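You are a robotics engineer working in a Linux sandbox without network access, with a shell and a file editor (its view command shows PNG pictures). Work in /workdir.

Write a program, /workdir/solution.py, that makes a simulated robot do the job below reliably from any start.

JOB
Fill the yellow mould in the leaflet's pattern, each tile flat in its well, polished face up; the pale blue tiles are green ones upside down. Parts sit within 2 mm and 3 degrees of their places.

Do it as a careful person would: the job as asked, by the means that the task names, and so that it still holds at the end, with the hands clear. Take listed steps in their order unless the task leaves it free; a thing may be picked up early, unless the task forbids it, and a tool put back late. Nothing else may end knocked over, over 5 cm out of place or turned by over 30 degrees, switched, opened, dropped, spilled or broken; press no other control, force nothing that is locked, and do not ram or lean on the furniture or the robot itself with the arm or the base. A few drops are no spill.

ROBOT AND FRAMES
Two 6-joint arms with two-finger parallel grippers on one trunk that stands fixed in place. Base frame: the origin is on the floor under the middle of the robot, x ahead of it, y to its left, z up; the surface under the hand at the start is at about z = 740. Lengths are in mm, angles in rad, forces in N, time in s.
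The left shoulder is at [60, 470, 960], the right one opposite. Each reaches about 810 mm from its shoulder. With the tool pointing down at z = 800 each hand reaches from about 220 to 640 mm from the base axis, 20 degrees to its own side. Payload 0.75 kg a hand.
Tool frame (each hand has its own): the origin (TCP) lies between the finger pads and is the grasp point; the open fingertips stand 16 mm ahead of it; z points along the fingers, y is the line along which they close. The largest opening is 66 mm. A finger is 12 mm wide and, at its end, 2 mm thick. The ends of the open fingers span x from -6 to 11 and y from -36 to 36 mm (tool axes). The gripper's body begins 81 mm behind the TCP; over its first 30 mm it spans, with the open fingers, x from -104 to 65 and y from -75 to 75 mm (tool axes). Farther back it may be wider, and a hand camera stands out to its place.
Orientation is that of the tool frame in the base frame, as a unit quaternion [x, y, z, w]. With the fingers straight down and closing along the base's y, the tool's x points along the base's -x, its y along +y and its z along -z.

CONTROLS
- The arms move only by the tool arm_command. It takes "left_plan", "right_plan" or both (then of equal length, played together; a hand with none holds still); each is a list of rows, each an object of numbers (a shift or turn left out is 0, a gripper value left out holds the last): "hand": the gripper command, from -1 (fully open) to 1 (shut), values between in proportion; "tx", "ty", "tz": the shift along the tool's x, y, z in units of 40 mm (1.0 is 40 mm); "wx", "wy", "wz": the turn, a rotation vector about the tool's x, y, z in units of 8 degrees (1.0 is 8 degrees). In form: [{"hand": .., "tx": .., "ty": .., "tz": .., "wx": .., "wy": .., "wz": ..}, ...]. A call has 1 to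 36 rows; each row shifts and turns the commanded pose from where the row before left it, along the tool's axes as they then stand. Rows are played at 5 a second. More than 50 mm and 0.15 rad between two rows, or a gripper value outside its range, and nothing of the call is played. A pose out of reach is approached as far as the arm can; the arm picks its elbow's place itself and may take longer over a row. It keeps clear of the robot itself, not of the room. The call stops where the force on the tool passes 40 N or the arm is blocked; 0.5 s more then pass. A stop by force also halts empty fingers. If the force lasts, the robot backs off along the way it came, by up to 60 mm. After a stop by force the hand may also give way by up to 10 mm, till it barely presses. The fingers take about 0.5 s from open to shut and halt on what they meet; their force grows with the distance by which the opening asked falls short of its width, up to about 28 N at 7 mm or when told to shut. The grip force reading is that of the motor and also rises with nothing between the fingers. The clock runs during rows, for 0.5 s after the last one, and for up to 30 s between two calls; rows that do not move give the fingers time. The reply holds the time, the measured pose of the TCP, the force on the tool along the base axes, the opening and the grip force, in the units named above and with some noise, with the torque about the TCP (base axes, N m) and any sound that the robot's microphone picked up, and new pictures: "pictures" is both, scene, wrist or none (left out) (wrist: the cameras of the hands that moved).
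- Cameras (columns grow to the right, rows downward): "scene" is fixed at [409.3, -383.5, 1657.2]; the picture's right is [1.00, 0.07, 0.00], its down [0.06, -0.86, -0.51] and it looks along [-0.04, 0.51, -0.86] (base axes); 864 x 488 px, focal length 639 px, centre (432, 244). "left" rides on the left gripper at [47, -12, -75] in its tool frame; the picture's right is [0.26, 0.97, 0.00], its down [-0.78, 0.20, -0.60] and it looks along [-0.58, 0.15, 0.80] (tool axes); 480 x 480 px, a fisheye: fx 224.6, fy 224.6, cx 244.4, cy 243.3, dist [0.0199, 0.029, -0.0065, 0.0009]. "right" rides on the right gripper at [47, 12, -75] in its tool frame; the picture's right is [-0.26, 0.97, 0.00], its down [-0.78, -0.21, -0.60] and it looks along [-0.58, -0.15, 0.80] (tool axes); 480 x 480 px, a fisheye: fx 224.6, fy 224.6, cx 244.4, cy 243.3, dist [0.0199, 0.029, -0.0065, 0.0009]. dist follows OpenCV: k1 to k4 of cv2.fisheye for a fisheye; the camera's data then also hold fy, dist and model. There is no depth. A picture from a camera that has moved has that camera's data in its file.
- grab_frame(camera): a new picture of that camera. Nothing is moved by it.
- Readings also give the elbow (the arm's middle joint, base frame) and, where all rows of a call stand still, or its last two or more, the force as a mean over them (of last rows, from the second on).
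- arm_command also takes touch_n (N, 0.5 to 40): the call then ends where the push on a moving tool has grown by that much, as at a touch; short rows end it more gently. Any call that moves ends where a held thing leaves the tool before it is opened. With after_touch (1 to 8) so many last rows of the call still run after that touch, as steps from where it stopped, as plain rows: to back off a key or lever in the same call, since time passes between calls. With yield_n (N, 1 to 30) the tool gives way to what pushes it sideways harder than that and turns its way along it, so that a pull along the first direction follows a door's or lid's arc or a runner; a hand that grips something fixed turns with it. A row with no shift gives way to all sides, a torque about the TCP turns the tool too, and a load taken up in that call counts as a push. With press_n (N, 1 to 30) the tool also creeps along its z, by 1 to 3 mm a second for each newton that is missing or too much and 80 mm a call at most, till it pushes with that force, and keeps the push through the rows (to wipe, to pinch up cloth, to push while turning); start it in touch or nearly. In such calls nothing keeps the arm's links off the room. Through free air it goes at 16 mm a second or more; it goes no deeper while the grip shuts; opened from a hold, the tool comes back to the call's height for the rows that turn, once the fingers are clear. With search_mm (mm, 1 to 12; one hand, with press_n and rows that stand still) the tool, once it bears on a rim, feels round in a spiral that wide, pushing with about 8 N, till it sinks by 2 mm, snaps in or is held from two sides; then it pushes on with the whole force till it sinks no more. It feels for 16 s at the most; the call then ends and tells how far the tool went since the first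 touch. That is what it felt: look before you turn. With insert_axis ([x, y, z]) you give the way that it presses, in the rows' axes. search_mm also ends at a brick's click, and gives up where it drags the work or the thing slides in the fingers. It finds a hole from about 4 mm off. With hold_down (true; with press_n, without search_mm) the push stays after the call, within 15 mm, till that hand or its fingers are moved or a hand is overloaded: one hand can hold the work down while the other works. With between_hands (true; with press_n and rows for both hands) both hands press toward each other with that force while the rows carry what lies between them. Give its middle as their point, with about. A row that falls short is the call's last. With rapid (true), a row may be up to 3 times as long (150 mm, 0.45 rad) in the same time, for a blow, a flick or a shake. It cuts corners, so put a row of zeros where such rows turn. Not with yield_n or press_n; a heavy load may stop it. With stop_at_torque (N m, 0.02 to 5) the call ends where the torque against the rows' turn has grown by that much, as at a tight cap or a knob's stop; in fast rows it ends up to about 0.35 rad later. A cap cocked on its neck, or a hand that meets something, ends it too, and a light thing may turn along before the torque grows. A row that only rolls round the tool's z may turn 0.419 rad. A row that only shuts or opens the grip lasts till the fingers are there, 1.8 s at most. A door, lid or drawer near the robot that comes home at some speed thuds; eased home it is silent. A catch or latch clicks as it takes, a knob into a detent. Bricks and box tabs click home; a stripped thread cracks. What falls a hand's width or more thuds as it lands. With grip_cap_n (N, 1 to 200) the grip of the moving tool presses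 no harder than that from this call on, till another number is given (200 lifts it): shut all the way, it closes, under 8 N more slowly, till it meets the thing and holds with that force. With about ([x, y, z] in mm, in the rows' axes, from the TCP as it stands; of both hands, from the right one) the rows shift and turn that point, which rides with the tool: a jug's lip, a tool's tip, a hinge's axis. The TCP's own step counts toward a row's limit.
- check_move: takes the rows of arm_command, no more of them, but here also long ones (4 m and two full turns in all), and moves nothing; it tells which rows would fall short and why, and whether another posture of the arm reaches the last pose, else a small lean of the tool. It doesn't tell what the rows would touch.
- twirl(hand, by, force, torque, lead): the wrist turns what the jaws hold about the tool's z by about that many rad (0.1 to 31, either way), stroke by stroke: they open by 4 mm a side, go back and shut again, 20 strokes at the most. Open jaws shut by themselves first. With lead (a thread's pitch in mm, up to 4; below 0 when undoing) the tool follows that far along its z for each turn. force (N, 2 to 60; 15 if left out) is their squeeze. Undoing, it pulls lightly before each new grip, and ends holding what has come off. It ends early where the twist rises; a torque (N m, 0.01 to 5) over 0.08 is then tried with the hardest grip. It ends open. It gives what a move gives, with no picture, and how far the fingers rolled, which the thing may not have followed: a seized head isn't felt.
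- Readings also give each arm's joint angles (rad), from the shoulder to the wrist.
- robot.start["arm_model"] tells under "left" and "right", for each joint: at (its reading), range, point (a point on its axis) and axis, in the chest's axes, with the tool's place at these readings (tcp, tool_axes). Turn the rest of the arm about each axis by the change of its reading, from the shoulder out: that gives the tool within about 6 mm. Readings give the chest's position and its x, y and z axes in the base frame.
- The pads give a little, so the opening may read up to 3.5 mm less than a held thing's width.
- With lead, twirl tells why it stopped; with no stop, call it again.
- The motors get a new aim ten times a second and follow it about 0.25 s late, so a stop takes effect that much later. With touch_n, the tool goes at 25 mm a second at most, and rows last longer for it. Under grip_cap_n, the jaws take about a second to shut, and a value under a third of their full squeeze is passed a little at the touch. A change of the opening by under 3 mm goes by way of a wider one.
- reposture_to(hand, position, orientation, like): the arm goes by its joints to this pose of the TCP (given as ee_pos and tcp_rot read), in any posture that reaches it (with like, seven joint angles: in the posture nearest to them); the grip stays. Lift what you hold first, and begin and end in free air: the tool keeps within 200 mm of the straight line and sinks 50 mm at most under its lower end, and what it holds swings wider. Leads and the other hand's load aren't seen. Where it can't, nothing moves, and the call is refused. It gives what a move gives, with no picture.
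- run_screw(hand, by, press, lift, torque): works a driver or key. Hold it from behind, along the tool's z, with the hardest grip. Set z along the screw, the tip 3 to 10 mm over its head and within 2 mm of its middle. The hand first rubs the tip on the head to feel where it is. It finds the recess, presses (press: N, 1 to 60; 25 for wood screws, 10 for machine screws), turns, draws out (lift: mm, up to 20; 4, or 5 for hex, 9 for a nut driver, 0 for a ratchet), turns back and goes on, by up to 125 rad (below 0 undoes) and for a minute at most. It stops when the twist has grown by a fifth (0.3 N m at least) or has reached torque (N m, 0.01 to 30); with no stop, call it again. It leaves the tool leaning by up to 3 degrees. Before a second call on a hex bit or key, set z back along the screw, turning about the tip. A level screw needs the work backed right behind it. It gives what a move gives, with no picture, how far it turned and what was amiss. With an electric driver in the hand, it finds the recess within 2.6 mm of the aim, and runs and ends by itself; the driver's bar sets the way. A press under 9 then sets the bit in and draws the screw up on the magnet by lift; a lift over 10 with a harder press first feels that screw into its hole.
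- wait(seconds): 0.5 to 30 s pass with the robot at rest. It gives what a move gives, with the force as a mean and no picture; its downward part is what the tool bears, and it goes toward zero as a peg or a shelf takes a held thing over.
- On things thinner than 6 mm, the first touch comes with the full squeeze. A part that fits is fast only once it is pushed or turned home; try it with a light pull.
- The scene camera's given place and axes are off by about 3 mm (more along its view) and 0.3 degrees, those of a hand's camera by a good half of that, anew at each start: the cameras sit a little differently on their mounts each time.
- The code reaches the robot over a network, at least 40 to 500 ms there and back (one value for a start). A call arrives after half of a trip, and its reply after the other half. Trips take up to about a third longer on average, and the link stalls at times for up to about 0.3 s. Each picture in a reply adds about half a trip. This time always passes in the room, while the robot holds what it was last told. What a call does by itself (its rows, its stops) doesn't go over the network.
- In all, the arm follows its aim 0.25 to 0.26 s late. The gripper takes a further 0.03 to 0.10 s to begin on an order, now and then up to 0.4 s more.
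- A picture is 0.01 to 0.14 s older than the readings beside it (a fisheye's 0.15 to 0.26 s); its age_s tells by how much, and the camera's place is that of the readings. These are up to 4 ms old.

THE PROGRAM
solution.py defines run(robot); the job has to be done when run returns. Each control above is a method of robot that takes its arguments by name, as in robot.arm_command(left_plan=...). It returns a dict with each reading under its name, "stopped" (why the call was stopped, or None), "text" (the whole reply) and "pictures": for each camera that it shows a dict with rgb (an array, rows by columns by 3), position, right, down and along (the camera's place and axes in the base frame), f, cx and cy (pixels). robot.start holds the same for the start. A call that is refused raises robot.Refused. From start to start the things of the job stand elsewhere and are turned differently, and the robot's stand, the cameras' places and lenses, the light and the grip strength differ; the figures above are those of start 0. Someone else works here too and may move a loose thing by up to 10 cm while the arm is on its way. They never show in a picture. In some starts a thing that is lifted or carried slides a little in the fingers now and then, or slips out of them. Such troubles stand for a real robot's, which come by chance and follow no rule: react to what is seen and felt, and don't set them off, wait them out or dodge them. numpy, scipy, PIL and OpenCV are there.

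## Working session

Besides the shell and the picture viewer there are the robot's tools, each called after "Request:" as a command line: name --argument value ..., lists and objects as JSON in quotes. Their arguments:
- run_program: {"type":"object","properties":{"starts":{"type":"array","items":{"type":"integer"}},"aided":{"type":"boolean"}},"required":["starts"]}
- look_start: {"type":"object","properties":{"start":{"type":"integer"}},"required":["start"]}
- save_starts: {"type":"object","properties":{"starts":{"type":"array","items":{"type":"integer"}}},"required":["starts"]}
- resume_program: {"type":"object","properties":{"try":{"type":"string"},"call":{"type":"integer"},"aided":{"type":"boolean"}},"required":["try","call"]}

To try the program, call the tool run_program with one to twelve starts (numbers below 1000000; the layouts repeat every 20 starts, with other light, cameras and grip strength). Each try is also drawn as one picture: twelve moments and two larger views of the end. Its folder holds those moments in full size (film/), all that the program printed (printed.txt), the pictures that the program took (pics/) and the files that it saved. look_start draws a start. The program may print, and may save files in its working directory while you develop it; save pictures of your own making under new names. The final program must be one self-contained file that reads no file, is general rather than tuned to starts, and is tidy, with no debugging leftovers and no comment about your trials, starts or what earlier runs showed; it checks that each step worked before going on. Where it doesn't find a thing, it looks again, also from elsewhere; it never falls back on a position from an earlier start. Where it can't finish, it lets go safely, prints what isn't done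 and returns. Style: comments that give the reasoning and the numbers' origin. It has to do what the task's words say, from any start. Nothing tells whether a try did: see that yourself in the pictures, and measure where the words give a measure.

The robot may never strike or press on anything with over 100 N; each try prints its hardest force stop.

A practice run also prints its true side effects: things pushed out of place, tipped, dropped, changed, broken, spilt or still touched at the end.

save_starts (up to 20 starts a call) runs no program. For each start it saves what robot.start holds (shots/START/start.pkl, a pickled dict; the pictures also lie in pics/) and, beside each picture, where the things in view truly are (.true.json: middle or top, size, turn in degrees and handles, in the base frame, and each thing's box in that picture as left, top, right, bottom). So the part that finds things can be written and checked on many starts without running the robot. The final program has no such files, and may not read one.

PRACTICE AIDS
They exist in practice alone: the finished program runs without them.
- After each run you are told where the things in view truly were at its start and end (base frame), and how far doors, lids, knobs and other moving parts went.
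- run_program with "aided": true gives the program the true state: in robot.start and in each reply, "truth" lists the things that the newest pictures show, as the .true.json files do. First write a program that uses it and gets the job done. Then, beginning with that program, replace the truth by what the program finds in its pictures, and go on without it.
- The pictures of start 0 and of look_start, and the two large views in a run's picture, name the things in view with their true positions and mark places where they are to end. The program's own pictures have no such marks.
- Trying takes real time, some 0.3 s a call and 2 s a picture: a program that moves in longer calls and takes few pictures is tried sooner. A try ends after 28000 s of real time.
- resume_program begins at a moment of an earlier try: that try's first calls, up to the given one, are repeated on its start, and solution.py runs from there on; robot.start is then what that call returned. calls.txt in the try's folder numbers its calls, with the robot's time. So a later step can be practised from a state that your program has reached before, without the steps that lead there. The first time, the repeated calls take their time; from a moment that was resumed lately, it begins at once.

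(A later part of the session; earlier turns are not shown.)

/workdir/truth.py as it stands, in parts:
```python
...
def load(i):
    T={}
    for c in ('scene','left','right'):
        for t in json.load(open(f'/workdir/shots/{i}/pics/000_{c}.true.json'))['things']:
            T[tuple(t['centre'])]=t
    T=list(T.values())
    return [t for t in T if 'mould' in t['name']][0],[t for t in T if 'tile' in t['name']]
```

Request:
run_program --starts '[200,201,202,203,204,205,206,219,211,218,210,215]'

```text
start 200: the program ran to its end; ended at 1174 s after 510 calls; force stops 0; side effects: none; picture: runs/029_start200/film.png
truly, at the start (base frame, mm): sample mould middle [412.0, 215.0, 744.0], turned 7.0 degrees; red mosaic tile middle [588.0, 491.0, 760.0], turned -76.0 degrees; green mosaic tile middle [355.0, 435.0, 760.0], turned -75.0 degrees; green mosaic tile middle [493.0, -27.0, 760.0], turned -99.0 degrees; cream mosaic tile middle [491.0, 558.0, 760.0], turned -79.0 degrees; green mosaic tile middle [335.0, 522.0, 760.0], turned -82.0 degrees; red mosaic tile middle [572.0, -41.0, 760.0], turned -94.0 degrees; cream mosaic tile middle [413.0, 539.0, 760.0], turned -76.0 degrees; green mosaic tile middle [510.0, 472.0, 760.0], turned -75.0 degrees; green mosaic tile middle [322.0, -93.0, 760.0], turned -97.0 degrees; cream mosaic tile middle [414.0, -16.0, 760.0], turned -96.0 degrees; red mosaic tile middle [433.0, 454.0, 760.0], turned -74.0 degrees; green mosaic tile middle [401.0, -103.0, 760.0], turned -100.0 degrees; cream mosaic tile middle [569.0, 576.0, 760.0], turned -78.0 degrees; green mosaic tile middle [334.0, -6.0, 760.0], turned -96.0 degrees; green mosaic tile middle [481.0, -114.0, 760.0], turned -97.0 degrees
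truly, at the end (base frame, mm): sample mould middle [398.0, 224.0, 744.0], turned 7.0 degrees; red mosaic tile middle [421.0, 252.0, 747.0], turned -83.0 degrees; green mosaic tile middle [433.0, 151.0, 747.0], turned -173.0 degrees; green mosaic tile middle [382.0, 145.0, 747.0], turned 7.0 degrees; cream mosaic tile middle [313.0, 291.0, 747.0], turned -83.0 degrees; green mosaic tile middle [325.0, 190.0, 747.0], turned -173.0 degrees; red mosaic tile middle [465.0, 309.0, 747.0], turned 7.0 degrees; cream mosaic tile middle [427.0, 201.0, 747.0], turned -83.0 degrees; green mosaic tile middle [471.0, 258.0, 747.0], turned -83.0 degrees; green mosaic tile middle [415.0, 302.0, 747.0], turned -83.0 degrees; cream mosaic tile middle [483.0, 157.0, 747.0], turned 6.0 degrees; red mosaic tile middle [332.0, 139.0, 747.0], turned -173.0 degrees; green mosaic tile middle [364.0, 297.0, 747.0], turned 7.0 degrees; cream mosaic tile middle [370.0, 246.0, 747.0], turned -83.0 degrees; green mosaic tile middle [477.0, 207.0, 747.0], turned -84.0 degrees; green mosaic tile middle [319.0, 240.0, 747.0], turned -83.0 degrees

start 201: the program ran to its end; ended at 1166 s after 609 calls; force stops 0; side effects: none; picture: runs/029_start201/film.png
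truly, at the start (base frame, mm): sample mould middle [488.0, 98.0, 744.0], turned 98.0 degrees; red mosaic tile middle [537.0, 339.0, 760.0], turned -95.0 degrees; green mosaic tile middle [298.0, 361.0, 760.0], turned -94.0 degrees; green mosaic tile middle [506.0, -111.0, 760.0], turned -90.0 degrees; cream mosaic tile middle [466.0, 434.0, 760.0], turned -98.0 degrees; green mosaic tile middle [307.0, 449.0, 760.0], turned -101.0 degrees; red mosaic tile middle [586.0, -111.0, 760.0], turned -85.0 degrees; cream mosaic tile middle [386.0, 440.0, 760.0], turned -94.0 degrees; green mosaic tile middle [457.0, 346.0, 760.0], turned -94.0 degrees; green mosaic tile middle [348.0, -203.0, 760.0], turned -88.0 degrees; cream mosaic tile middle [426.0, -112.0, 760.0], turned -87.0 degrees; red mosaic tile middle [377.0, 354.0, 760.0], turned -92.0 degrees; green mosaic tile middle [428.0, -200.0, 760.0], turned -91.0 degrees; cream mosaic tile middle [545.0, 426.0, 760.0], turned -96.0 degrees; green mosaic tile middle [346.0, -116.0, 760.0], turned -86.0 degrees; green mosaic tile middle [508.0, -198.0, 760.0], turned -88.0 degrees
truly, at the end (base frame, mm): sample mould middle [461.0, 97.0, 744.0], turned 99.0 degrees; red mosaic tile middle [439.0, 68.0, 747.0], turned -171.0 degrees; green mosaic tile middle [540.0, 83.0, 747.0], turned -81.0 degrees; green mosaic tile middle [389.0, 60.0, 747.0], turned 98.0 degrees; cream mosaic tile middle [489.0, 76.0, 747.0], turned -172.0 degrees; green mosaic tile middle [497.0, 25.0, 747.0], turned -171.0 degrees; red mosaic tile middle [396.0, 10.0, 747.0], turned 9.0 degrees; cream mosaic tile middle [373.0, 161.0, 747.0], turned -171.0 degrees; green mosaic tile middle [424.0, 169.0, 747.0], turned -81.0 degrees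; green mosaic tile middle [532.0, 133.0, 747.0], turned -172.0 degrees; cream mosaic tile middle [547.0, 32.0, 747.0], turned -82.0 degrees; red mosaic tile middle [482.0, 126.0, 747.0], turned -82.0 degrees; green mosaic tile middle [446.0, 18.0, 747.0], turned -81.0 degrees; cream mosaic tile middle [431.0, 118.0, 747.0], turned -171.0 degrees; green mosaic tile middle [474.0, 176.0, 747.0], turned -82.0 degrees; green mosaic tile middle [381.0, 111.0, 747.0], turned -81.0 degrees
Setback: stopped in row 13 (left hand): the held thing left the tool; the commanded pose is now the measured one

start 202: the program ran to its end; ended at 948 s after 434 calls; force stops 0; side effects: none; picture: runs/029_start202/film.png
truly, at the start (base frame, mm): sample mould middle [361.0, 55.0, 744.0], turned -7.0 degrees; red mosaic tile middle [541.0, 315.0, 760.0], turned -87.0 degrees; green mosaic tile middle [302.0, 302.0, 760.0], turned -85.0 degrees; green mosaic tile middle [447.0, -154.0, 760.0], turned -78.0 degrees; cream mosaic tile middle [457.0, 399.0, 760.0], turned -90.0 degrees; green mosaic tile middle [298.0, 390.0, 760.0], turned -92.0 degrees; red mosaic tile middle [525.0, -138.0, 760.0], turned -73.0 degrees; cream mosaic tile middle [377.0, 393.0, 760.0], turned -86.0 degrees; green mosaic tile middle [461.0, 311.0, 760.0], turned -86.0 degrees; green mosaic tile middle [310.0, -276.0, 760.0], turned -76.0 degrees; cream mosaic tile middle [368.0, -171.0, 760.0], turned -75.0 degrees; red mosaic tile middle [381.0, 307.0, 760.0], turned -84.0 degrees; green mosaic tile middle [388.0, -257.0, 760.0], turned -79.0 degrees; cream mosaic tile middle [537.0, 402.0, 760.0], turned -88.0 degrees; green mosaic tile middle [291.0, -191.0, 760.0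], turned -75.0 degrees; green mosaic tile middle [466.0, -239.0, 760.0], turned -76.0 degrees
truly, at the end (base frame, mm): sample mould middle [350.0, 69.0, 744.0], turned -5.0 degrees; red mosaic tile middle [378.0, 92.0, 747.0], turned -95.0 degrees; green mosaic tile middle [424.0, 36.0, 747.0], turned -5.0 degrees; green mosaic tile middle [276.0, 100.0, 747.0], turned 85.0 degrees; cream mosaic tile middle [281.0, 152.0, 747.0], turned 175.0 degrees; green mosaic tile middle [429.0, 87.0, 747.0], turned -95.0 degrees; red mosaic tile middle [322.0, 46.0, 747.0], turned -5.0 degrees; cream mosaic tile middle [373.0, 41.0, 747.0], turned 175.0 degrees; green mosaic tile middle [383.0, 143.0, 747.0], turned -95.0 degrees; green mosaic tile middle [332.0, 147.0, 747.0], turned 175.0 degrees; cream mosaic tile middle [419.0, -15.0, 747.0], turned -6.0 degrees; red mosaic tile middle [433.0, 138.0, 747.0], turned -95.0 degrees; green mosaic tile middle [318.0, -5.0, 747.0], turned -5.0 degrees; cream mosaic tile middle [327.0, 96.0, 747.0], turned 175.0 degrees; green mosaic tile middle [272.0, 51.0, 747.0], turned 85.0 degrees; green mosaic tile middle [368.0, -10.0, 747.0], turned -6.0 degrees

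start 203: the program ran to its end; ended at 1109 s after 566 calls; force stops 0; side effects: none; picture: runs/029_start203/film.png
truly, at the start (base frame, mm): sample mould middle [547.0, 121.0, 744.0], turned 44.0 degrees; red mosaic tile middle [659.0, 352.0, 760.0], turned -92.0 degrees; green mosaic tile middle [420.0, 360.0, 760.0], turned -90.0 degrees; green mosaic tile middle [543.0, -143.0, 760.0], turned -85.0 degrees; cream mosaic tile middle [583.0, 443.0, 760.0], turned -95.0 degrees; green mosaic tile middle [423.0, 448.0, 760.0], turned -97.0 degrees; red mosaic tile middle [623.0, -137.0, 760.0], turned -80.0 degrees; cream mosaic tile middle [503.0, 444.0, 760.0], turned -91.0 degrees; green mosaic tile middle [579.0, 355.0, 760.0], turned -91.0 degrees; green mosaic tile middle [394.0, -249.0, 760.0], turned -83.0 degrees; cream mosaic tile middle [464.0, -151.0, 760.0], turned -82.0 degrees; red mosaic tile middle [500.0, 358.0, 760.0], turned -89.0 degrees; green mosaic tile middle [473.0, -239.0, 760.0], turned -86.0 degrees; cream mosaic tile middle [663.0, 439.0, 760.0], turned -93.0 degrees; green mosaic tile middle [384.0, -162.0, 760.0], turned -82.0 degrees; green mosaic tile middle [553.0, -231.0, 760.0], turned -83.0 degrees
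truly, at the end (base frame, mm): sample mould middle [539.0, 112.0, 744.0], turned 43.0 degrees; red mosaic tile middle [540.0, 149.0, 747.0], turned -137.0 degrees; green mosaic tile middle [612.0, 147.0, 747.0], turned -137.0 degrees; green mosaic tile middle [577.0, 184.0, 747.0], turned 133.0 degrees; cream mosaic tile middle [430.0, 116.0, 747.0], turned -137.0 degrees; green mosaic tile middle [466.0, 79.0, 747.0], turned -137.0 degrees; red mosaic tile middle [541.0, 220.0, 747.0], turned -46.0 degrees; cream mosaic tile middle [575.0, 112.0, 747.0], turned -137.0 degrees; green mosaic tile middle [501.0, 42.0, 747.0], turned -137.0 degrees; green mosaic tile middle [467.0, 151.0, 747.0], turned 133.0 degrees; cream mosaic tile middle [503.0, 114.0, 747.0], turned -46.0 degrees; red mosaic tile middle [538.0, 77.0, 747.0], turned -137.0 degrees; green mosaic tile middle [505.0, 185.0, 747.0], turned -46.0 degrees; cream mosaic tile middle [647.0, 109.0, 747.0], turned -137.0 degrees; green mosaic tile middle [572.0, 40.0, 747.0], turned 133.0 degrees; green mosaic tile middle [610.0, 74.0, 747.0], turned -47.0 degrees

start 204: the program ran to its end; ended at 1952 s after 973 calls; force stops 0; side effects: none; picture: runs/029_start204/film.png
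truly, at the start (base frame, mm): sample mould middle [428.0, 104.0, 744.0], turned 86.0 degrees; red mosaic tile middle [540.0, 331.0, 760.0], turned -99.0 degrees; green mosaic tile middle [303.0, 369.0, 760.0], turned -98.0 degrees; green mosaic tile middle [412.0, -112.0, 760.0], turned -87.0 degrees; cream mosaic tile middle [476.0, 430.0, 760.0], turned -102.0 degrees; green mosaic tile middle [318.0, 456.0, 760.0], turned -104.0 degrees; red mosaic tile middle [492.0, -109.0, 760.0], turned -82.0 degrees; cream mosaic tile middle [397.0, 442.0, 760.0], turned -98.0 degrees; green mosaic tile middle [461.0, 343.0, 760.0], turned -98.0 degrees; green mosaic tile middle [258.0, -212.0, 760.0], turned -85.0 degrees; cream mosaic tile middle [332.0, -117.0, 760.0], turned -84.0 degrees; red mosaic tile middle [382.0, 356.0, 760.0], turned -96.0 degrees; green mosaic tile middle [338.0, -205.0, 760.0], turned -88.0 degrees; cream mosaic tile middle [555.0, 417.0, 760.0], turned -100.0 degrees; green mosaic tile middle [252.0, -125.0, 760.0], turned -84.0 degrees; green mosaic tile middle [418.0, -200.0, 760.0], turned -85.0 degrees
truly, at the end (base frame, mm): sample mould middle [411.0, 134.0, 744.0], turned 89.0 degrees; red mosaic tile middle [488.0, 209.0, 747.0], turned -91.0 degrees; green mosaic tile middle [384.0, 58.0, 747.0], turned 180.0 degrees; green mosaic tile middle [487.0, 107.0, 747.0], turned 179.0 degrees; cream mosaic tile middle [436.0, 108.0, 747.0], turned 179.0 degrees; green mosaic tile middle [487.0, 158.0, 747.0], turned -91.0 degrees; red mosaic tile middle [333.0, 58.0, 747.0], turned -1.0 degrees; cream mosaic tile middle [397.0, 442.0, 760.0], turned -98.0 degrees; green mosaic tile middle [386.0, 210.0, 747.0], turned -91.0 degrees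; green mosaic tile middle [377.0, -27.0, 764.0], turned 159.0 degrees; cream mosaic tile middle [487.0, 57.0, 747.0], turned -1.0 degrees; red mosaic tile middle [385.0, 108.0, 747.0], turned 179.0 degrees; green mosaic tile middle [437.0, 210.0, 747.0], turned -1.0 degrees; cream mosaic tile middle [385.0, 159.0, 747.0], turned 179.0 degrees; green mosaic tile middle [334.0, 109.0, 747.0], turned 89.0 degrees; green mosaic tile middle [435.0, 56.0, 747.0], turned -90.0 degrees
Setback: stopped in row 4 (left hand): the held thing left the tool; the commanded pose is now the measured one
Setback: stopped in row 20 (right hand): the held thing left the tool; the commanded pose is now the measured one
Setback: no green tile can be brought to the next well
Setback: no green tile can be brought to the next well
Setback: no green tile can be brought to the next well
Setback: no green tile can be brought to the next well
Setback: no green tile can be brought to the next well
Setback: no green tile can be brought to the next well
Setback: no green tile can be brought to the next well
Setback: no green tile can be brought to the next well
Setback: no green tile can be brought to the next well
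Not done: no green tile can be brought to the next well. Still to fill: 4/2, 4/1 (row/column from the far left)

start 205: the program ran to its end; ended at 1106 s after 553 calls; force stops 0; side effects: none; picture: runs/029_start205/film.png
truly, at the start (base frame, mm): sample mould middle [522.0, -9.0, 744.0], turned 93.0 degrees; red mosaic tile middle [650.0, 284.0, 760.0], turned -76.0 degrees; green mosaic tile middle [417.0, 227.0, 760.0], turned -75.0 degrees; green mosaic tile middle [499.0, -193.0, 760.0], turned -88.0 degrees; cream mosaic tile middle [553.0, 350.0, 760.0], turned -79.0 degrees; green mosaic tile middle [397.0, 313.0, 760.0], turned -82.0 degrees; red mosaic tile middle [579.0, -191.0, 760.0], turned -83.0 degrees; cream mosaic tile middle [475.0, 331.0, 760.0], turned -76.0 degrees; green mosaic tile middle [573.0, 265.0, 760.0], turned -75.0 degrees; green mosaic tile middle [344.0, -290.0, 760.0], turned -86.0 degrees; cream mosaic tile middle [419.0, -197.0, 760.0], turned -85.0 degrees; red mosaic tile middle [495.0, 246.0, 760.0], turned -73.0 degrees; green mosaic tile middle [424.0, -285.0, 760.0], turned -89.0 degrees; cream mosaic tile middle [631.0, 369.0, 760.0], turned -77.0 degrees; green mosaic tile middle [339.0, -203.0, 760.0], turned -85.0 degrees; green mosaic tile middle [504.0, -281.0, 760.0], turned -86.0 degrees
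truly, at the end (base frame, mm): sample mould middle [509.0, -13.0, 744.0], turned 92.0 degrees; red mosaic tile middle [534.0, 14.0, 747.0], turned -178.0 degrees; green mosaic tile middle [585.0, 15.0, 747.0], turned 92.0 degrees; green mosaic tile middle [432.0, 10.0, 747.0], turned 92.0 degrees; cream mosaic tile middle [483.0, 12.0, 747.0], turned -178.0 degrees; green mosaic tile middle [587.0, -36.0, 747.0], turned 2.0 degrees; red mosaic tile middle [485.0, -39.0, 747.0], turned 2.0 degrees; cream mosaic tile middle [430.0, 61.0, 747.0], turned -178.0 degrees; green mosaic tile middle [481.0, 63.0, 747.0], turned -178.0 degrees; green mosaic tile middle [532.0, 65.0, 747.0], turned 92.0 degrees; cream mosaic tile middle [589.0, -87.0, 747.0], turned -88.0 degrees; red mosaic tile middle [583.0, 66.0, 747.0], turned -88.0 degrees; green mosaic tile middle [538.0, -88.0, 747.0], turned 2.0 degrees; cream mosaic tile middle [536.0, -37.0, 747.0], turned -178.0 degrees; green mosaic tile middle [434.0, -41.0, 747.0], turned 92.0 degrees; green mosaic tile middle [487.0, -90.0, 747.0], turned 2.0 degrees
Setback: stopped in row 8 (right hand): the held thing left the tool; the commanded pose is now the measured one
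Setback: stopped in row 9 (right hand): the held thing left the tool; the commanded pose is now the measured one

start 206: the program ran to its end; ended at 1126 s after 606 calls; force stops 0; side effects: none; picture: runs/029_start206/film.png
truly, at the start (base frame, mm): sample mould middle [540.0, 97.0, 744.0], turned -104.0 degrees; red mosaic tile middle [643.0, 338.0, 760.0], turned -97.0 degrees; green mosaic tile middle [405.0, 367.0, 760.0], turned -95.0 degrees; green mosaic tile middle [563.0, -136.0, 760.0], turned -81.0 degrees; cream mosaic tile middle [575.0, 435.0, 760.0], turned -100.0 degrees; green mosaic tile middle [417.0, 455.0, 760.0], turned -102.0 degrees; red mosaic tile middle [642.0, -125.0, 760.0], turned -76.0 degrees; cream mosaic tile middle [496.0, 444.0, 760.0], turned -96.0 degrees; green mosaic tile middle [564.0, 348.0, 760.0], turned -96.0 degrees; green mosaic tile middle [420.0, -251.0, 760.0], turned -80.0 degrees; cream mosaic tile middle [484.0, -149.0, 760.0], turned -78.0 degrees; red mosaic tile middle [484.0, 358.0, 760.0], turned -94.0 degrees; green mosaic tile middle [499.0, -236.0, 760.0], turned -82.0 degrees; cream mosaic tile middle [655.0, 425.0, 760.0], turned -98.0 degrees; green mosaic tile middle [405.0, -164.0, 760.0], turned -78.0 degrees; green mosaic tile middle [577.0, -223.0, 760.0], turned -79.0 degrees
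truly, at the end (base frame, mm): sample mould middle [548.0, 110.0, 744.0], turned -105.0 degrees; red mosaic tile middle [641.0, 165.0, 747.0], turned -104.0 degrees; green mosaic tile middle [504.0, 43.0, 747.0], turned -105.0 degrees; green mosaic tile middle [553.0, 30.0, 747.0], turned 166.0 degrees; cream mosaic tile middle [493.0, 203.0, 747.0], turned -104.0 degrees; green mosaic tile middle [542.0, 191.0, 747.0], turned -105.0 degrees; red mosaic tile middle [579.0, 129.0, 747.0], turned -15.0 degrees; cream mosaic tile middle [566.0, 79.0, 747.0], turned -104.0 degrees; green mosaic tile middle [628.0, 116.0, 747.0], turned -104.0 degrees; green mosaic tile middle [480.0, 154.0, 747.0], turned 165.0 degrees; cream mosaic tile middle [530.0, 141.0, 747.0], turned -15.0 degrees; red mosaic tile middle [455.0, 55.0, 747.0], turned -104.0 degrees; green mosaic tile middle [616.0, 66.0, 747.0], turned -14.0 degrees; cream mosaic tile middle [603.0, 17.0, 747.0], turned -104.0 degrees; green mosaic tile middle [467.0, 105.0, 747.0], turned 165.0 degrees; green mosaic tile middle [592.0, 178.0, 747.0], turned -15.0 degrees

start 219: the program ran to its end; ended at 1142 s after 528 calls; force stops 0; side effects: none; picture: runs/029_start219/film.png
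truly, at the start (base frame, mm): sample mould middle [431.0, 146.0, 744.0], turned -84.0 degrees; red mosaic tile middle [547.0, 377.0, 760.0], turned -84.0 degrees; green mosaic tile middle [308.0, 353.0, 760.0], turned -83.0 degrees; green mosaic tile middle [442.0, -47.0, 760.0], turned -89.0 degrees; cream mosaic tile middle [459.0, 456.0, 760.0], turned -87.0 degrees; green mosaic tile middle [300.0, 442.0, 760.0], turned -90.0 degrees; red mosaic tile middle [522.0, -46.0, 760.0], turned -84.0 degrees; cream mosaic tile middle [380.0, 448.0, 760.0], turned -84.0 degrees; green mosaic tile middle [467.0, 369.0, 760.0], turned -83.0 degrees; green mosaic tile middle [285.0, -142.0, 760.0], turned -87.0 degrees; cream mosaic tile middle [362.0, -49.0, 760.0], turned -86.0 degrees; red mosaic tile middle [387.0, 361.0, 760.0], turned -81.0 degrees; green mosaic tile middle [365.0, -138.0, 760.0], turned -90.0 degrees; cream mosaic tile middle [539.0, 464.0, 760.0], turned -86.0 degrees; green mosaic tile middle [282.0, -54.0, 760.0], turned -86.0 degrees; green mosaic tile middle [445.0, -135.0, 760.0], turned -87.0 degrees
truly, at the end (base frame, mm): sample mould middle [418.0, 158.0, 744.0], turned -85.0 degrees; red mosaic tile middle [394.0, 131.0, 747.0], turned -175.0 degrees; green mosaic tile middle [436.0, 237.0, 747.0], turned -85.0 degrees; green mosaic tile middle [491.0, 190.0, 747.0], turned -86.0 degrees; cream mosaic tile middle [390.0, 182.0, 747.0], turned -175.0 degrees; green mosaic tile middle [398.0, 80.0, 747.0], turned -175.0 degrees; red mosaic tile middle [348.0, 76.0, 747.0], turned 5.0 degrees; cream mosaic tile middle [500.0, 89.0, 747.0], turned -175.0 degrees; green mosaic tile middle [496.0, 140.0, 747.0], turned -175.0 degrees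; green mosaic tile middle [449.0, 85.0, 747.0], turned -175.0 degrees; cream mosaic tile middle [335.0, 228.0, 747.0], turned 95.0 degrees; red mosaic tile middle [487.0, 241.0, 747.0], turned -85.0 degrees; green mosaic tile middle [386.0, 233.0, 747.0], turned -85.0 degrees; cream mosaic tile middle [445.0, 135.0, 747.0], turned -175.0 degrees; green mosaic tile middle [344.0, 127.0, 747.0], turned -175.0 degrees; green mosaic tile middle [339.0, 178.0, 747.0], turned 5.0 degrees
Setback: stopped in row 3 (left hand): the held thing left the tool; the commanded pose is now the measured one

start 211: the program ran to its end; ended at 1146 s after 649 calls; force stops 0; side effects: none; picture: runs/029_start211/film.png
truly, at the start (base frame, mm): sample mould middle [334.0, 215.0, 744.0], turned -8.0 degrees; red mosaic tile middle [516.0, 411.0, 760.0], turned -92.0 degrees; green mosaic tile middle [276.0, 419.0, 760.0], turned -90.0 degrees; green mosaic tile middle [475.0, -1.0, 760.0], turned -96.0 degrees; cream mosaic tile middle [440.0, 501.0, 760.0], turned -95.0 degrees; green mosaic tile middle [280.0, 507.0, 760.0], turned -97.0 degrees; red mosaic tile middle [555.0, -10.0, 760.0], turned -91.0 degrees; cream mosaic tile middle [360.0, 503.0, 760.0], turned -91.0 degrees; green mosaic tile middle [436.0, 413.0, 760.0], turned -91.0 degrees; green mosaic tile middle [308.0, -75.0, 760.0], turned -94.0 degrees; cream mosaic tile middle [396.0, 7.0, 760.0], turned -93.0 degrees; red mosaic tile middle [356.0, 416.0, 760.0], turned -89.0 degrees; green mosaic tile middle [388.0, -81.0, 760.0], turned -97.0 degrees; cream mosaic tile middle [520.0, 498.0, 760.0], turned -93.0 degrees; green mosaic tile middle [316.0, 12.0, 760.0], turned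 -93.0 degrees; green mosaic tile middle [467.0, -88.0, 760.0], turned -94.0 degrees
truly, at the end (base frame, mm): sample mould middle [347.0, 241.0, 744.0], turned -14.0 degrees; red mosaic tile middle [378.0, 259.0, 747.0], turned -104.0 degrees; green mosaic tile middle [279.0, 284.0, 747.0], turned -104.0 degrees; green mosaic tile middle [416.0, 198.0, 747.0], turned -104.0 degrees; cream mosaic tile middle [290.0, 334.0, 747.0], turned -103.0 degrees; green mosaic tile middle [390.0, 309.0, 747.0], turned -103.0 degrees; red mosaic tile middle [254.0, 185.0, 747.0], turned -14.0 degrees; cream mosaic tile middle [329.0, 271.0, 747.0], turned -104.0 degrees; green mosaic tile middle [340.0, 321.0, 747.0], turned -104.0 degrees; green mosaic tile middle [354.0, 160.0, 747.0], turned -104.0 degrees; cream mosaic tile middle [366.0, 209.0, 747.0], turned -14.0 degrees; red mosaic tile middle [440.0, 297.0, 747.0], turned -103.0 degrees; green mosaic tile middle [266.0, 234.0, 747.0], turned 166.0 degrees; cream mosaic tile middle [404.0, 148.0, 747.0], turned -104.0 degrees; green mosaic tile middle [428.0, 247.0, 747.0], turned -104.0 degrees; green mosaic tile middle [305.0, 173.0, 747.0], turned -104.0 degrees
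Setback: the tile has slid up between the fingers

start 218: the program ran to its end; ended at 1036 s after 541 calls; force stops 0; side effects: none; picture: runs/029_start218/film.png
truly, at the start (base frame, mm): sample mould middle [346.0, 148.0, 744.0], turned -104.0 degrees; red mosaic tile middle [477.0, 395.0, 760.0], turned -95.0 degrees; green mosaic tile middle [238.0, 416.0, 760.0], turned -94.0 degrees; green mosaic tile middle [392.0, -87.0, 760.0], turned -87.0 degrees; cream mosaic tile middle [406.0, 489.0, 760.0], turned -98.0 degrees; green mosaic tile middle [247.0, 504.0, 760.0], turned -100.0 degrees; red mosaic tile middle [472.0, -83.0, 760.0], turned -82.0 degrees; cream mosaic tile middle [327.0, 495.0, 760.0], turned -94.0 degrees; green mosaic tile middle [398.0, 402.0, 760.0], turned -94.0 degrees; green mosaic tile middle [239.0, -188.0, 760.0], turned -85.0 degrees; cream mosaic tile middle [313.0, -92.0, 760.0], turned -84.0 degrees; red mosaic tile middle [318.0, 409.0, 760.0], turned -92.0 degrees; green mosaic tile middle [319.0, -180.0, 760.0], turned -88.0 degrees; cream mosaic tile middle [486.0, 482.0, 760.0], turned -96.0 degrees; green mosaic tile middle [233.0, -100.0, 760.0], turned -83.0 degrees; green mosaic tile middle [399.0, -174.0, 760.0], turned -85.0 degrees
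truly, at the end (base frame, mm): sample mould middle [310.0, 228.0, 744.0], turned -103.0 degrees; red mosaic tile middle [402.0, 285.0, 747.0], turned -104.0 degrees; green mosaic tile middle [230.0, 220.0, 747.0], turned -103.0 degrees; green mosaic tile middle [352.0, 296.0, 747.0], turned -103.0 degrees; cream mosaic tile middle [253.0, 320.0, 747.0], turned -103.0 degrees; green mosaic tile middle [378.0, 186.0, 747.0], turned -103.0 degrees; red mosaic tile middle [340.0, 247.0, 747.0], turned -13.0 degrees; cream mosaic tile middle [328.0, 197.0, 747.0], turned -103.0 degrees; green mosaic tile middle [267.0, 159.0, 747.0], turned 167.0 degrees; green mosaic tile middle [390.0, 235.0, 747.0], turned 167.0 degrees; cream mosaic tile middle [366.0, 136.0, 747.0], turned -13.0 degrees; red mosaic tile middle [217.0, 171.0, 747.0], turned -103.0 degrees; green mosaic tile middle [302.0, 308.0, 747.0], turned -103.0 degrees; cream mosaic tile middle [291.0, 258.0, 747.0], turned -103.0 degrees; green mosaic tile middle [240.0, 270.0, 747.0], turned 167.0 degrees; green mosaic tile middle [317.0, 148.0, 747.0], turned -13.0 degrees
Setback: the mould has been moved

start 210: the program ran to its end; ended at 1166 s after 561 calls; force stops 0; side effects: none; picture: runs/029_start210/film.png
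truly, at the start (base frame, mm): sample mould middle [456.0, 95.0, 744.0], turned -52.0 degrees; red mosaic tile middle [664.0, 332.0, 760.0], turned -88.0 degrees; green mosaic tile middle [424.0, 324.0, 760.0], turned -87.0 degrees; green mosaic tile middle [566.0, -150.0, 760.0], turned -87.0 degrees; cream mosaic tile middle [582.0, 417.0, 760.0], turned -91.0 degrees; green mosaic tile middle [422.0, 412.0, 760.0], turned -93.0 degrees; red mosaic tile middle [646.0, -148.0, 760.0], turned -83.0 degrees; cream mosaic tile middle [502.0, 413.0, 760.0], turned -87.0 degrees; green mosaic tile middle [584.0, 329.0, 760.0], turned -87.0 degrees; green mosaic tile middle [411.0, -248.0, 760.0], turned -86.0 degrees; cream mosaic tile middle [486.0, -154.0, 760.0], turned -85.0 degrees; red mosaic tile middle [504.0, 327.0, 760.0], turned -85.0 degrees; green mosaic tile middle [491.0, -242.0, 760.0], turned -88.0 degrees; cream mosaic tile middle [662.0, 419.0, 760.0], turned -89.0 degrees; green mosaic tile middle [406.0, -161.0, 760.0], turned -84.0 degrees; green mosaic tile middle [571.0, -238.0, 760.0], turned -86.0 degrees
truly, at the end (base frame, mm): sample mould middle [431.0, 105.0, 744.0], turned -53.0 degrees; red mosaic tile middle [436.0, 140.0, 747.0], turned -143.0 degrees; green mosaic tile middle [508.0, 130.0, 747.0], turned -143.0 degrees; green mosaic tile middle [457.0, 28.0, 747.0], turned 127.0 degrees; cream mosaic tile middle [324.0, 120.0, 747.0], turned -143.0 degrees; green mosaic tile middle [365.0, 151.0, 747.0], turned -143.0 degrees; red mosaic tile middle [446.0, 212.0, 747.0], turned -53.0 degrees; cream mosaic tile middle [395.0, 110.0, 747.0], turned -143.0 degrees; green mosaic tile middle [476.0, 171.0, 747.0], turned -143.0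 degrees; green mosaic tile middle [497.0, 59.0, 747.0], turned 127.0 degrees; cream mosaic tile middle [466.0, 100.0, 747.0], turned -53.0 degrees; red mosaic tile middle [426.0, 69.0, 747.0], turned -143.0 degrees; green mosaic tile middle [385.0, 38.0, 747.0], turned -53.0 degrees; cream mosaic tile middle [538.0, 89.0, 747.0], turned -143.0 degrees; green mosaic tile middle [405.0, 181.0, 747.0], turned 127.0 degrees; green mosaic tile middle [354.0, 79.0, 747.0], turned -53.0 degrees
Setback: stopped in row 11 (left hand): the held thing left the tool; the commanded pose is now the measured one

start 215: the program ran to its end; ended at 976 s after 464 calls; force stops 0; side effects: none; picture: runs/029_start215/film.png
truly, at the start (base frame, mm): sample mould middle [407.0, 19.0, 744.0], turned -86.0 degrees; red mosaic tile middle [513.0, 352.0, 760.0], turned -64.0 degrees; green mosaic tile middle [297.0, 248.0, 760.0], turned -63.0 degrees; green mosaic tile middle [429.0, -175.0, 760.0], turned -82.0 degrees; cream mosaic tile middle [404.0, 397.0, 760.0], turned -67.0 degrees; green mosaic tile middle [259.0, 329.0, 760.0], turned -70.0 degrees; red mosaic tile middle [508.0, -165.0, 760.0], turned -77.0 degrees; cream mosaic tile middle [332.0, 362.0, 760.0], turned -64.0 degrees; green mosaic tile middle [441.0, 317.0, 760.0], turned -63.0 degrees; green mosaic tile middle [284.0, -288.0, 760.0], turned -80.0 degrees; cream mosaic tile middle [349.0, -187.0, 760.0], turned -79.0 degrees; red mosaic tile middle [369.0, 283.0, 760.0], turned -62.0 degrees; green mosaic tile middle [363.0, -274.0, 760.0], turned -83.0 degrees; cream mosaic tile middle [476.0, 431.0, 760.0], turned -66.0 degrees; green mosaic tile middle [271.0, -202.0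, 760.0], turned -79.0 degrees; green mosaic tile middle [442.0, -262.0, 760.0], turned -80.0 degrees
truly, at the end (base frame, mm): sample mould middle [385.0, 37.0, 744.0], turned -85.0 degrees; red mosaic tile middle [454.0, 120.0, 747.0], turned -175.0 degrees; green mosaic tile middle [459.0, 69.0, 747.0], turned -85.0 degrees; green mosaic tile middle [463.0, 19.0, 747.0], turned 95.0 degrees; cream mosaic tile middle [412.0, 14.0, 747.0], turned -175.0 degrees; green mosaic tile middle [311.0, 5.0, 747.0], turned -84.0 degrees; red mosaic tile middle [316.0, -46.0, 747.0], turned 5.0 degrees; cream mosaic tile middle [357.0, 60.0, 747.0], turned -85.0 degrees; green mosaic tile middle [306.0, 55.0, 747.0], turned -84.0 degrees; green mosaic tile middle [352.0, 111.0, 747.0], turned 95.0 degrees; cream mosaic tile middle [468.0, -32.0, 747.0], turned -85.0 degrees; red mosaic tile middle [408.0, 65.0, 747.0], turned -85.0 degrees; green mosaic tile middle [366.0, -42.0, 747.0], turned 6.0 degrees; cream mosaic tile middle [301.0, 106.0, 747.0], turned -174.0 degrees; green mosaic tile middle [403.0, 116.0, 747.0], turned 95.0 degrees; green mosaic tile middle [417.0, -37.0, 747.0], turned -85.0 degrees
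```

```bash
cd /workdir; ls runs/029_start204/pics | wc -l; ls runs/029_start204/pics | tail -8; grep -n -i "left the tool\|stopped" runs/029_start204/calls.txt | cut -c1-220 | head; head -5 runs/029_start204/calls.txt | cut -c1-200; ls runs/029_start204/film
```

```text
608
990_left.json
990_left.png
992_left.json
992_left.png
997_left.json
997_left.png
999_left.json
999_left.png
1 5.1 s arm_command
2 6.8 s arm_command
3 7.0 s grab_frame
4 11.0 s arm_command
5 11.2 s grab_frame
00_0s.png
01_62s.png
02_111s.png
03_181s.png
04_297s.png
05_443s.png
06_697s.png
07_922s.png
08_1151s.png
09_1418s.png
10_1660s.png
11_1952s.png
```

View /workdir/runs/029_start204/film.png

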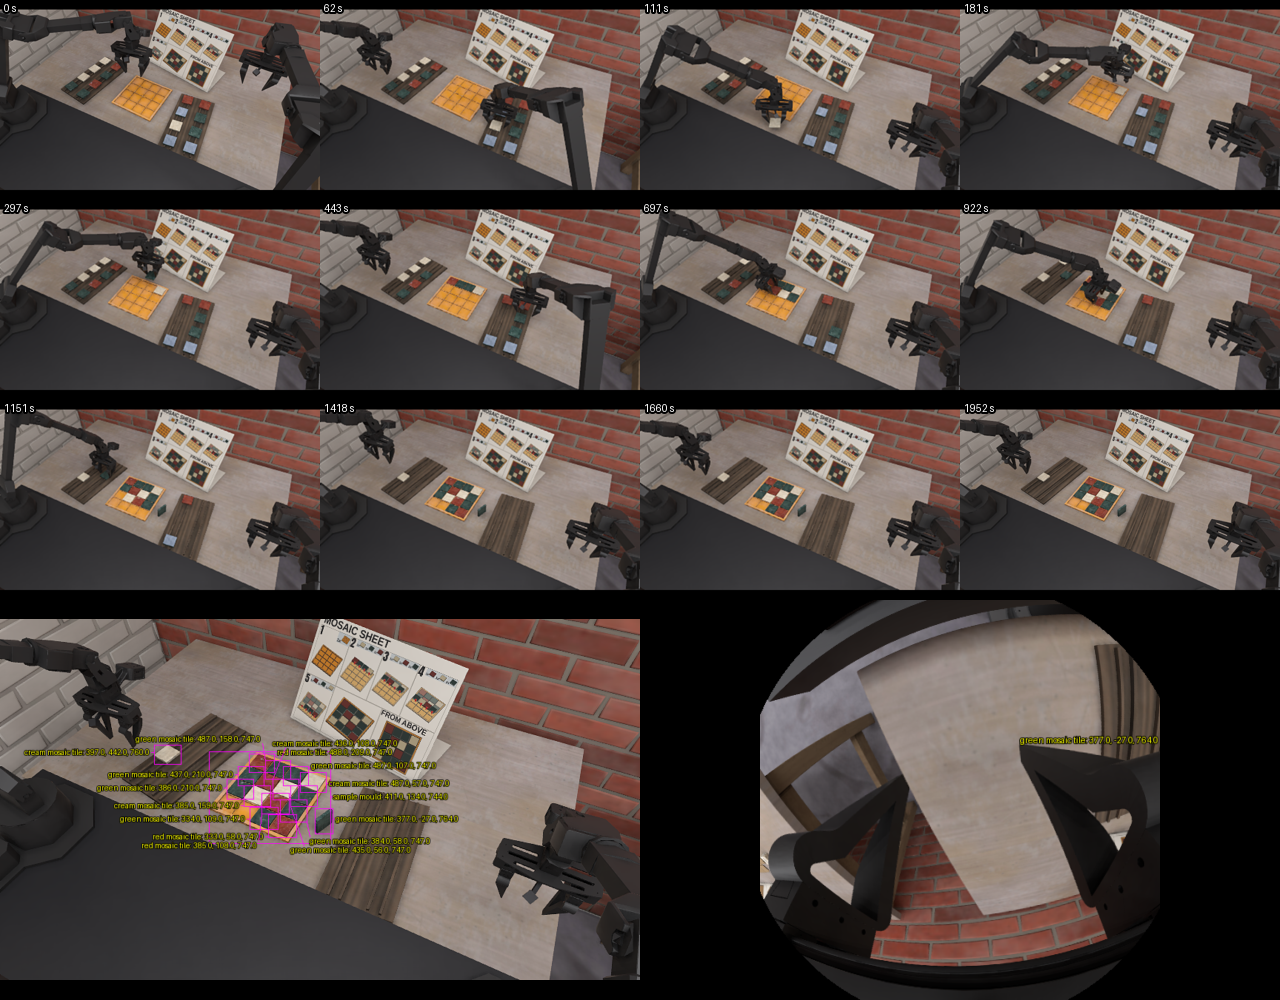

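```bash
cd /workdir && python3 - <<'E'
import glob,cv2,numpy as np,json
fs=sorted(glob.glob('runs/029_start204/pics/*.png'),key=lambda f:int(f.split('/')[-1].split('_')[0]))[-15:]
ims=[]
for f in fs:
    im=cv2.resize(cv2.imread(f)[:420],(360,315),interpolation=cv2.INTER_AREA); j=json.load(open(f[:-4]+'.json'))
    cv2.putText(im,f.split('/')[-1][:-4]+' %d %d'%tuple(j['position'][:2]),(5,18),0,0.55,(255,255,255),2); ims.append(im)
cv2.imwrite('v/a.png',np.vstack([np.hstack(ims[i:i+5]) for i in range(0,15,5)]))
E
sed -n 545,585p runs/029_start204/calls.txt | tr '\n' ';'
```

```text
545 1074.7 s grab_frame;546 1078.9 s arm_command;547 1082.1 s arm_command;548 1082.3 s grab_frame;549 1086.2 s arm_command;550 1086.4 s grab_frame;551 1092.0 s arm_command;552 1094.0 s arm_command;553 1094.2 s grab_frame;554 1097.7 s arm_command;555 1097.9 s grab_frame;556 1102.2 s arm_command;557 1104.8 s arm_command;558 1105.0 s grab_frame;559 1108.3 s arm_command;560 1108.5 s grab_frame;561 1112.0 s arm_command;562 1112.2 s grab_frame;563 1115.4 s arm_command;564 1118.9 s arm_command;565 1119.2 s grab_frame;566 1122.2 s arm_command;567 1122.4 s grab_frame;568 1127.2 s arm_command;569 1131.0 s arm_command;570 1131.2 s grab_frame;571 1134.3 s arm_command;572 1134.5 s grab_frame;573 1137.7 s arm_command;574 1137.9 s grab_frame;575 1149.0 s arm_command;576 1149.2 s grab_frame;577 1150.8 s arm_command;578 1152.1 s arm_command;579 1152.3 s grab_frame;580 1154.1 s arm_command;581 1155.5 s arm_command;582 1157.6 s arm_command;583 1157.8 s grab_frame;584 1158.2 s grab_frame;585 1160.3 s arm_command;
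```

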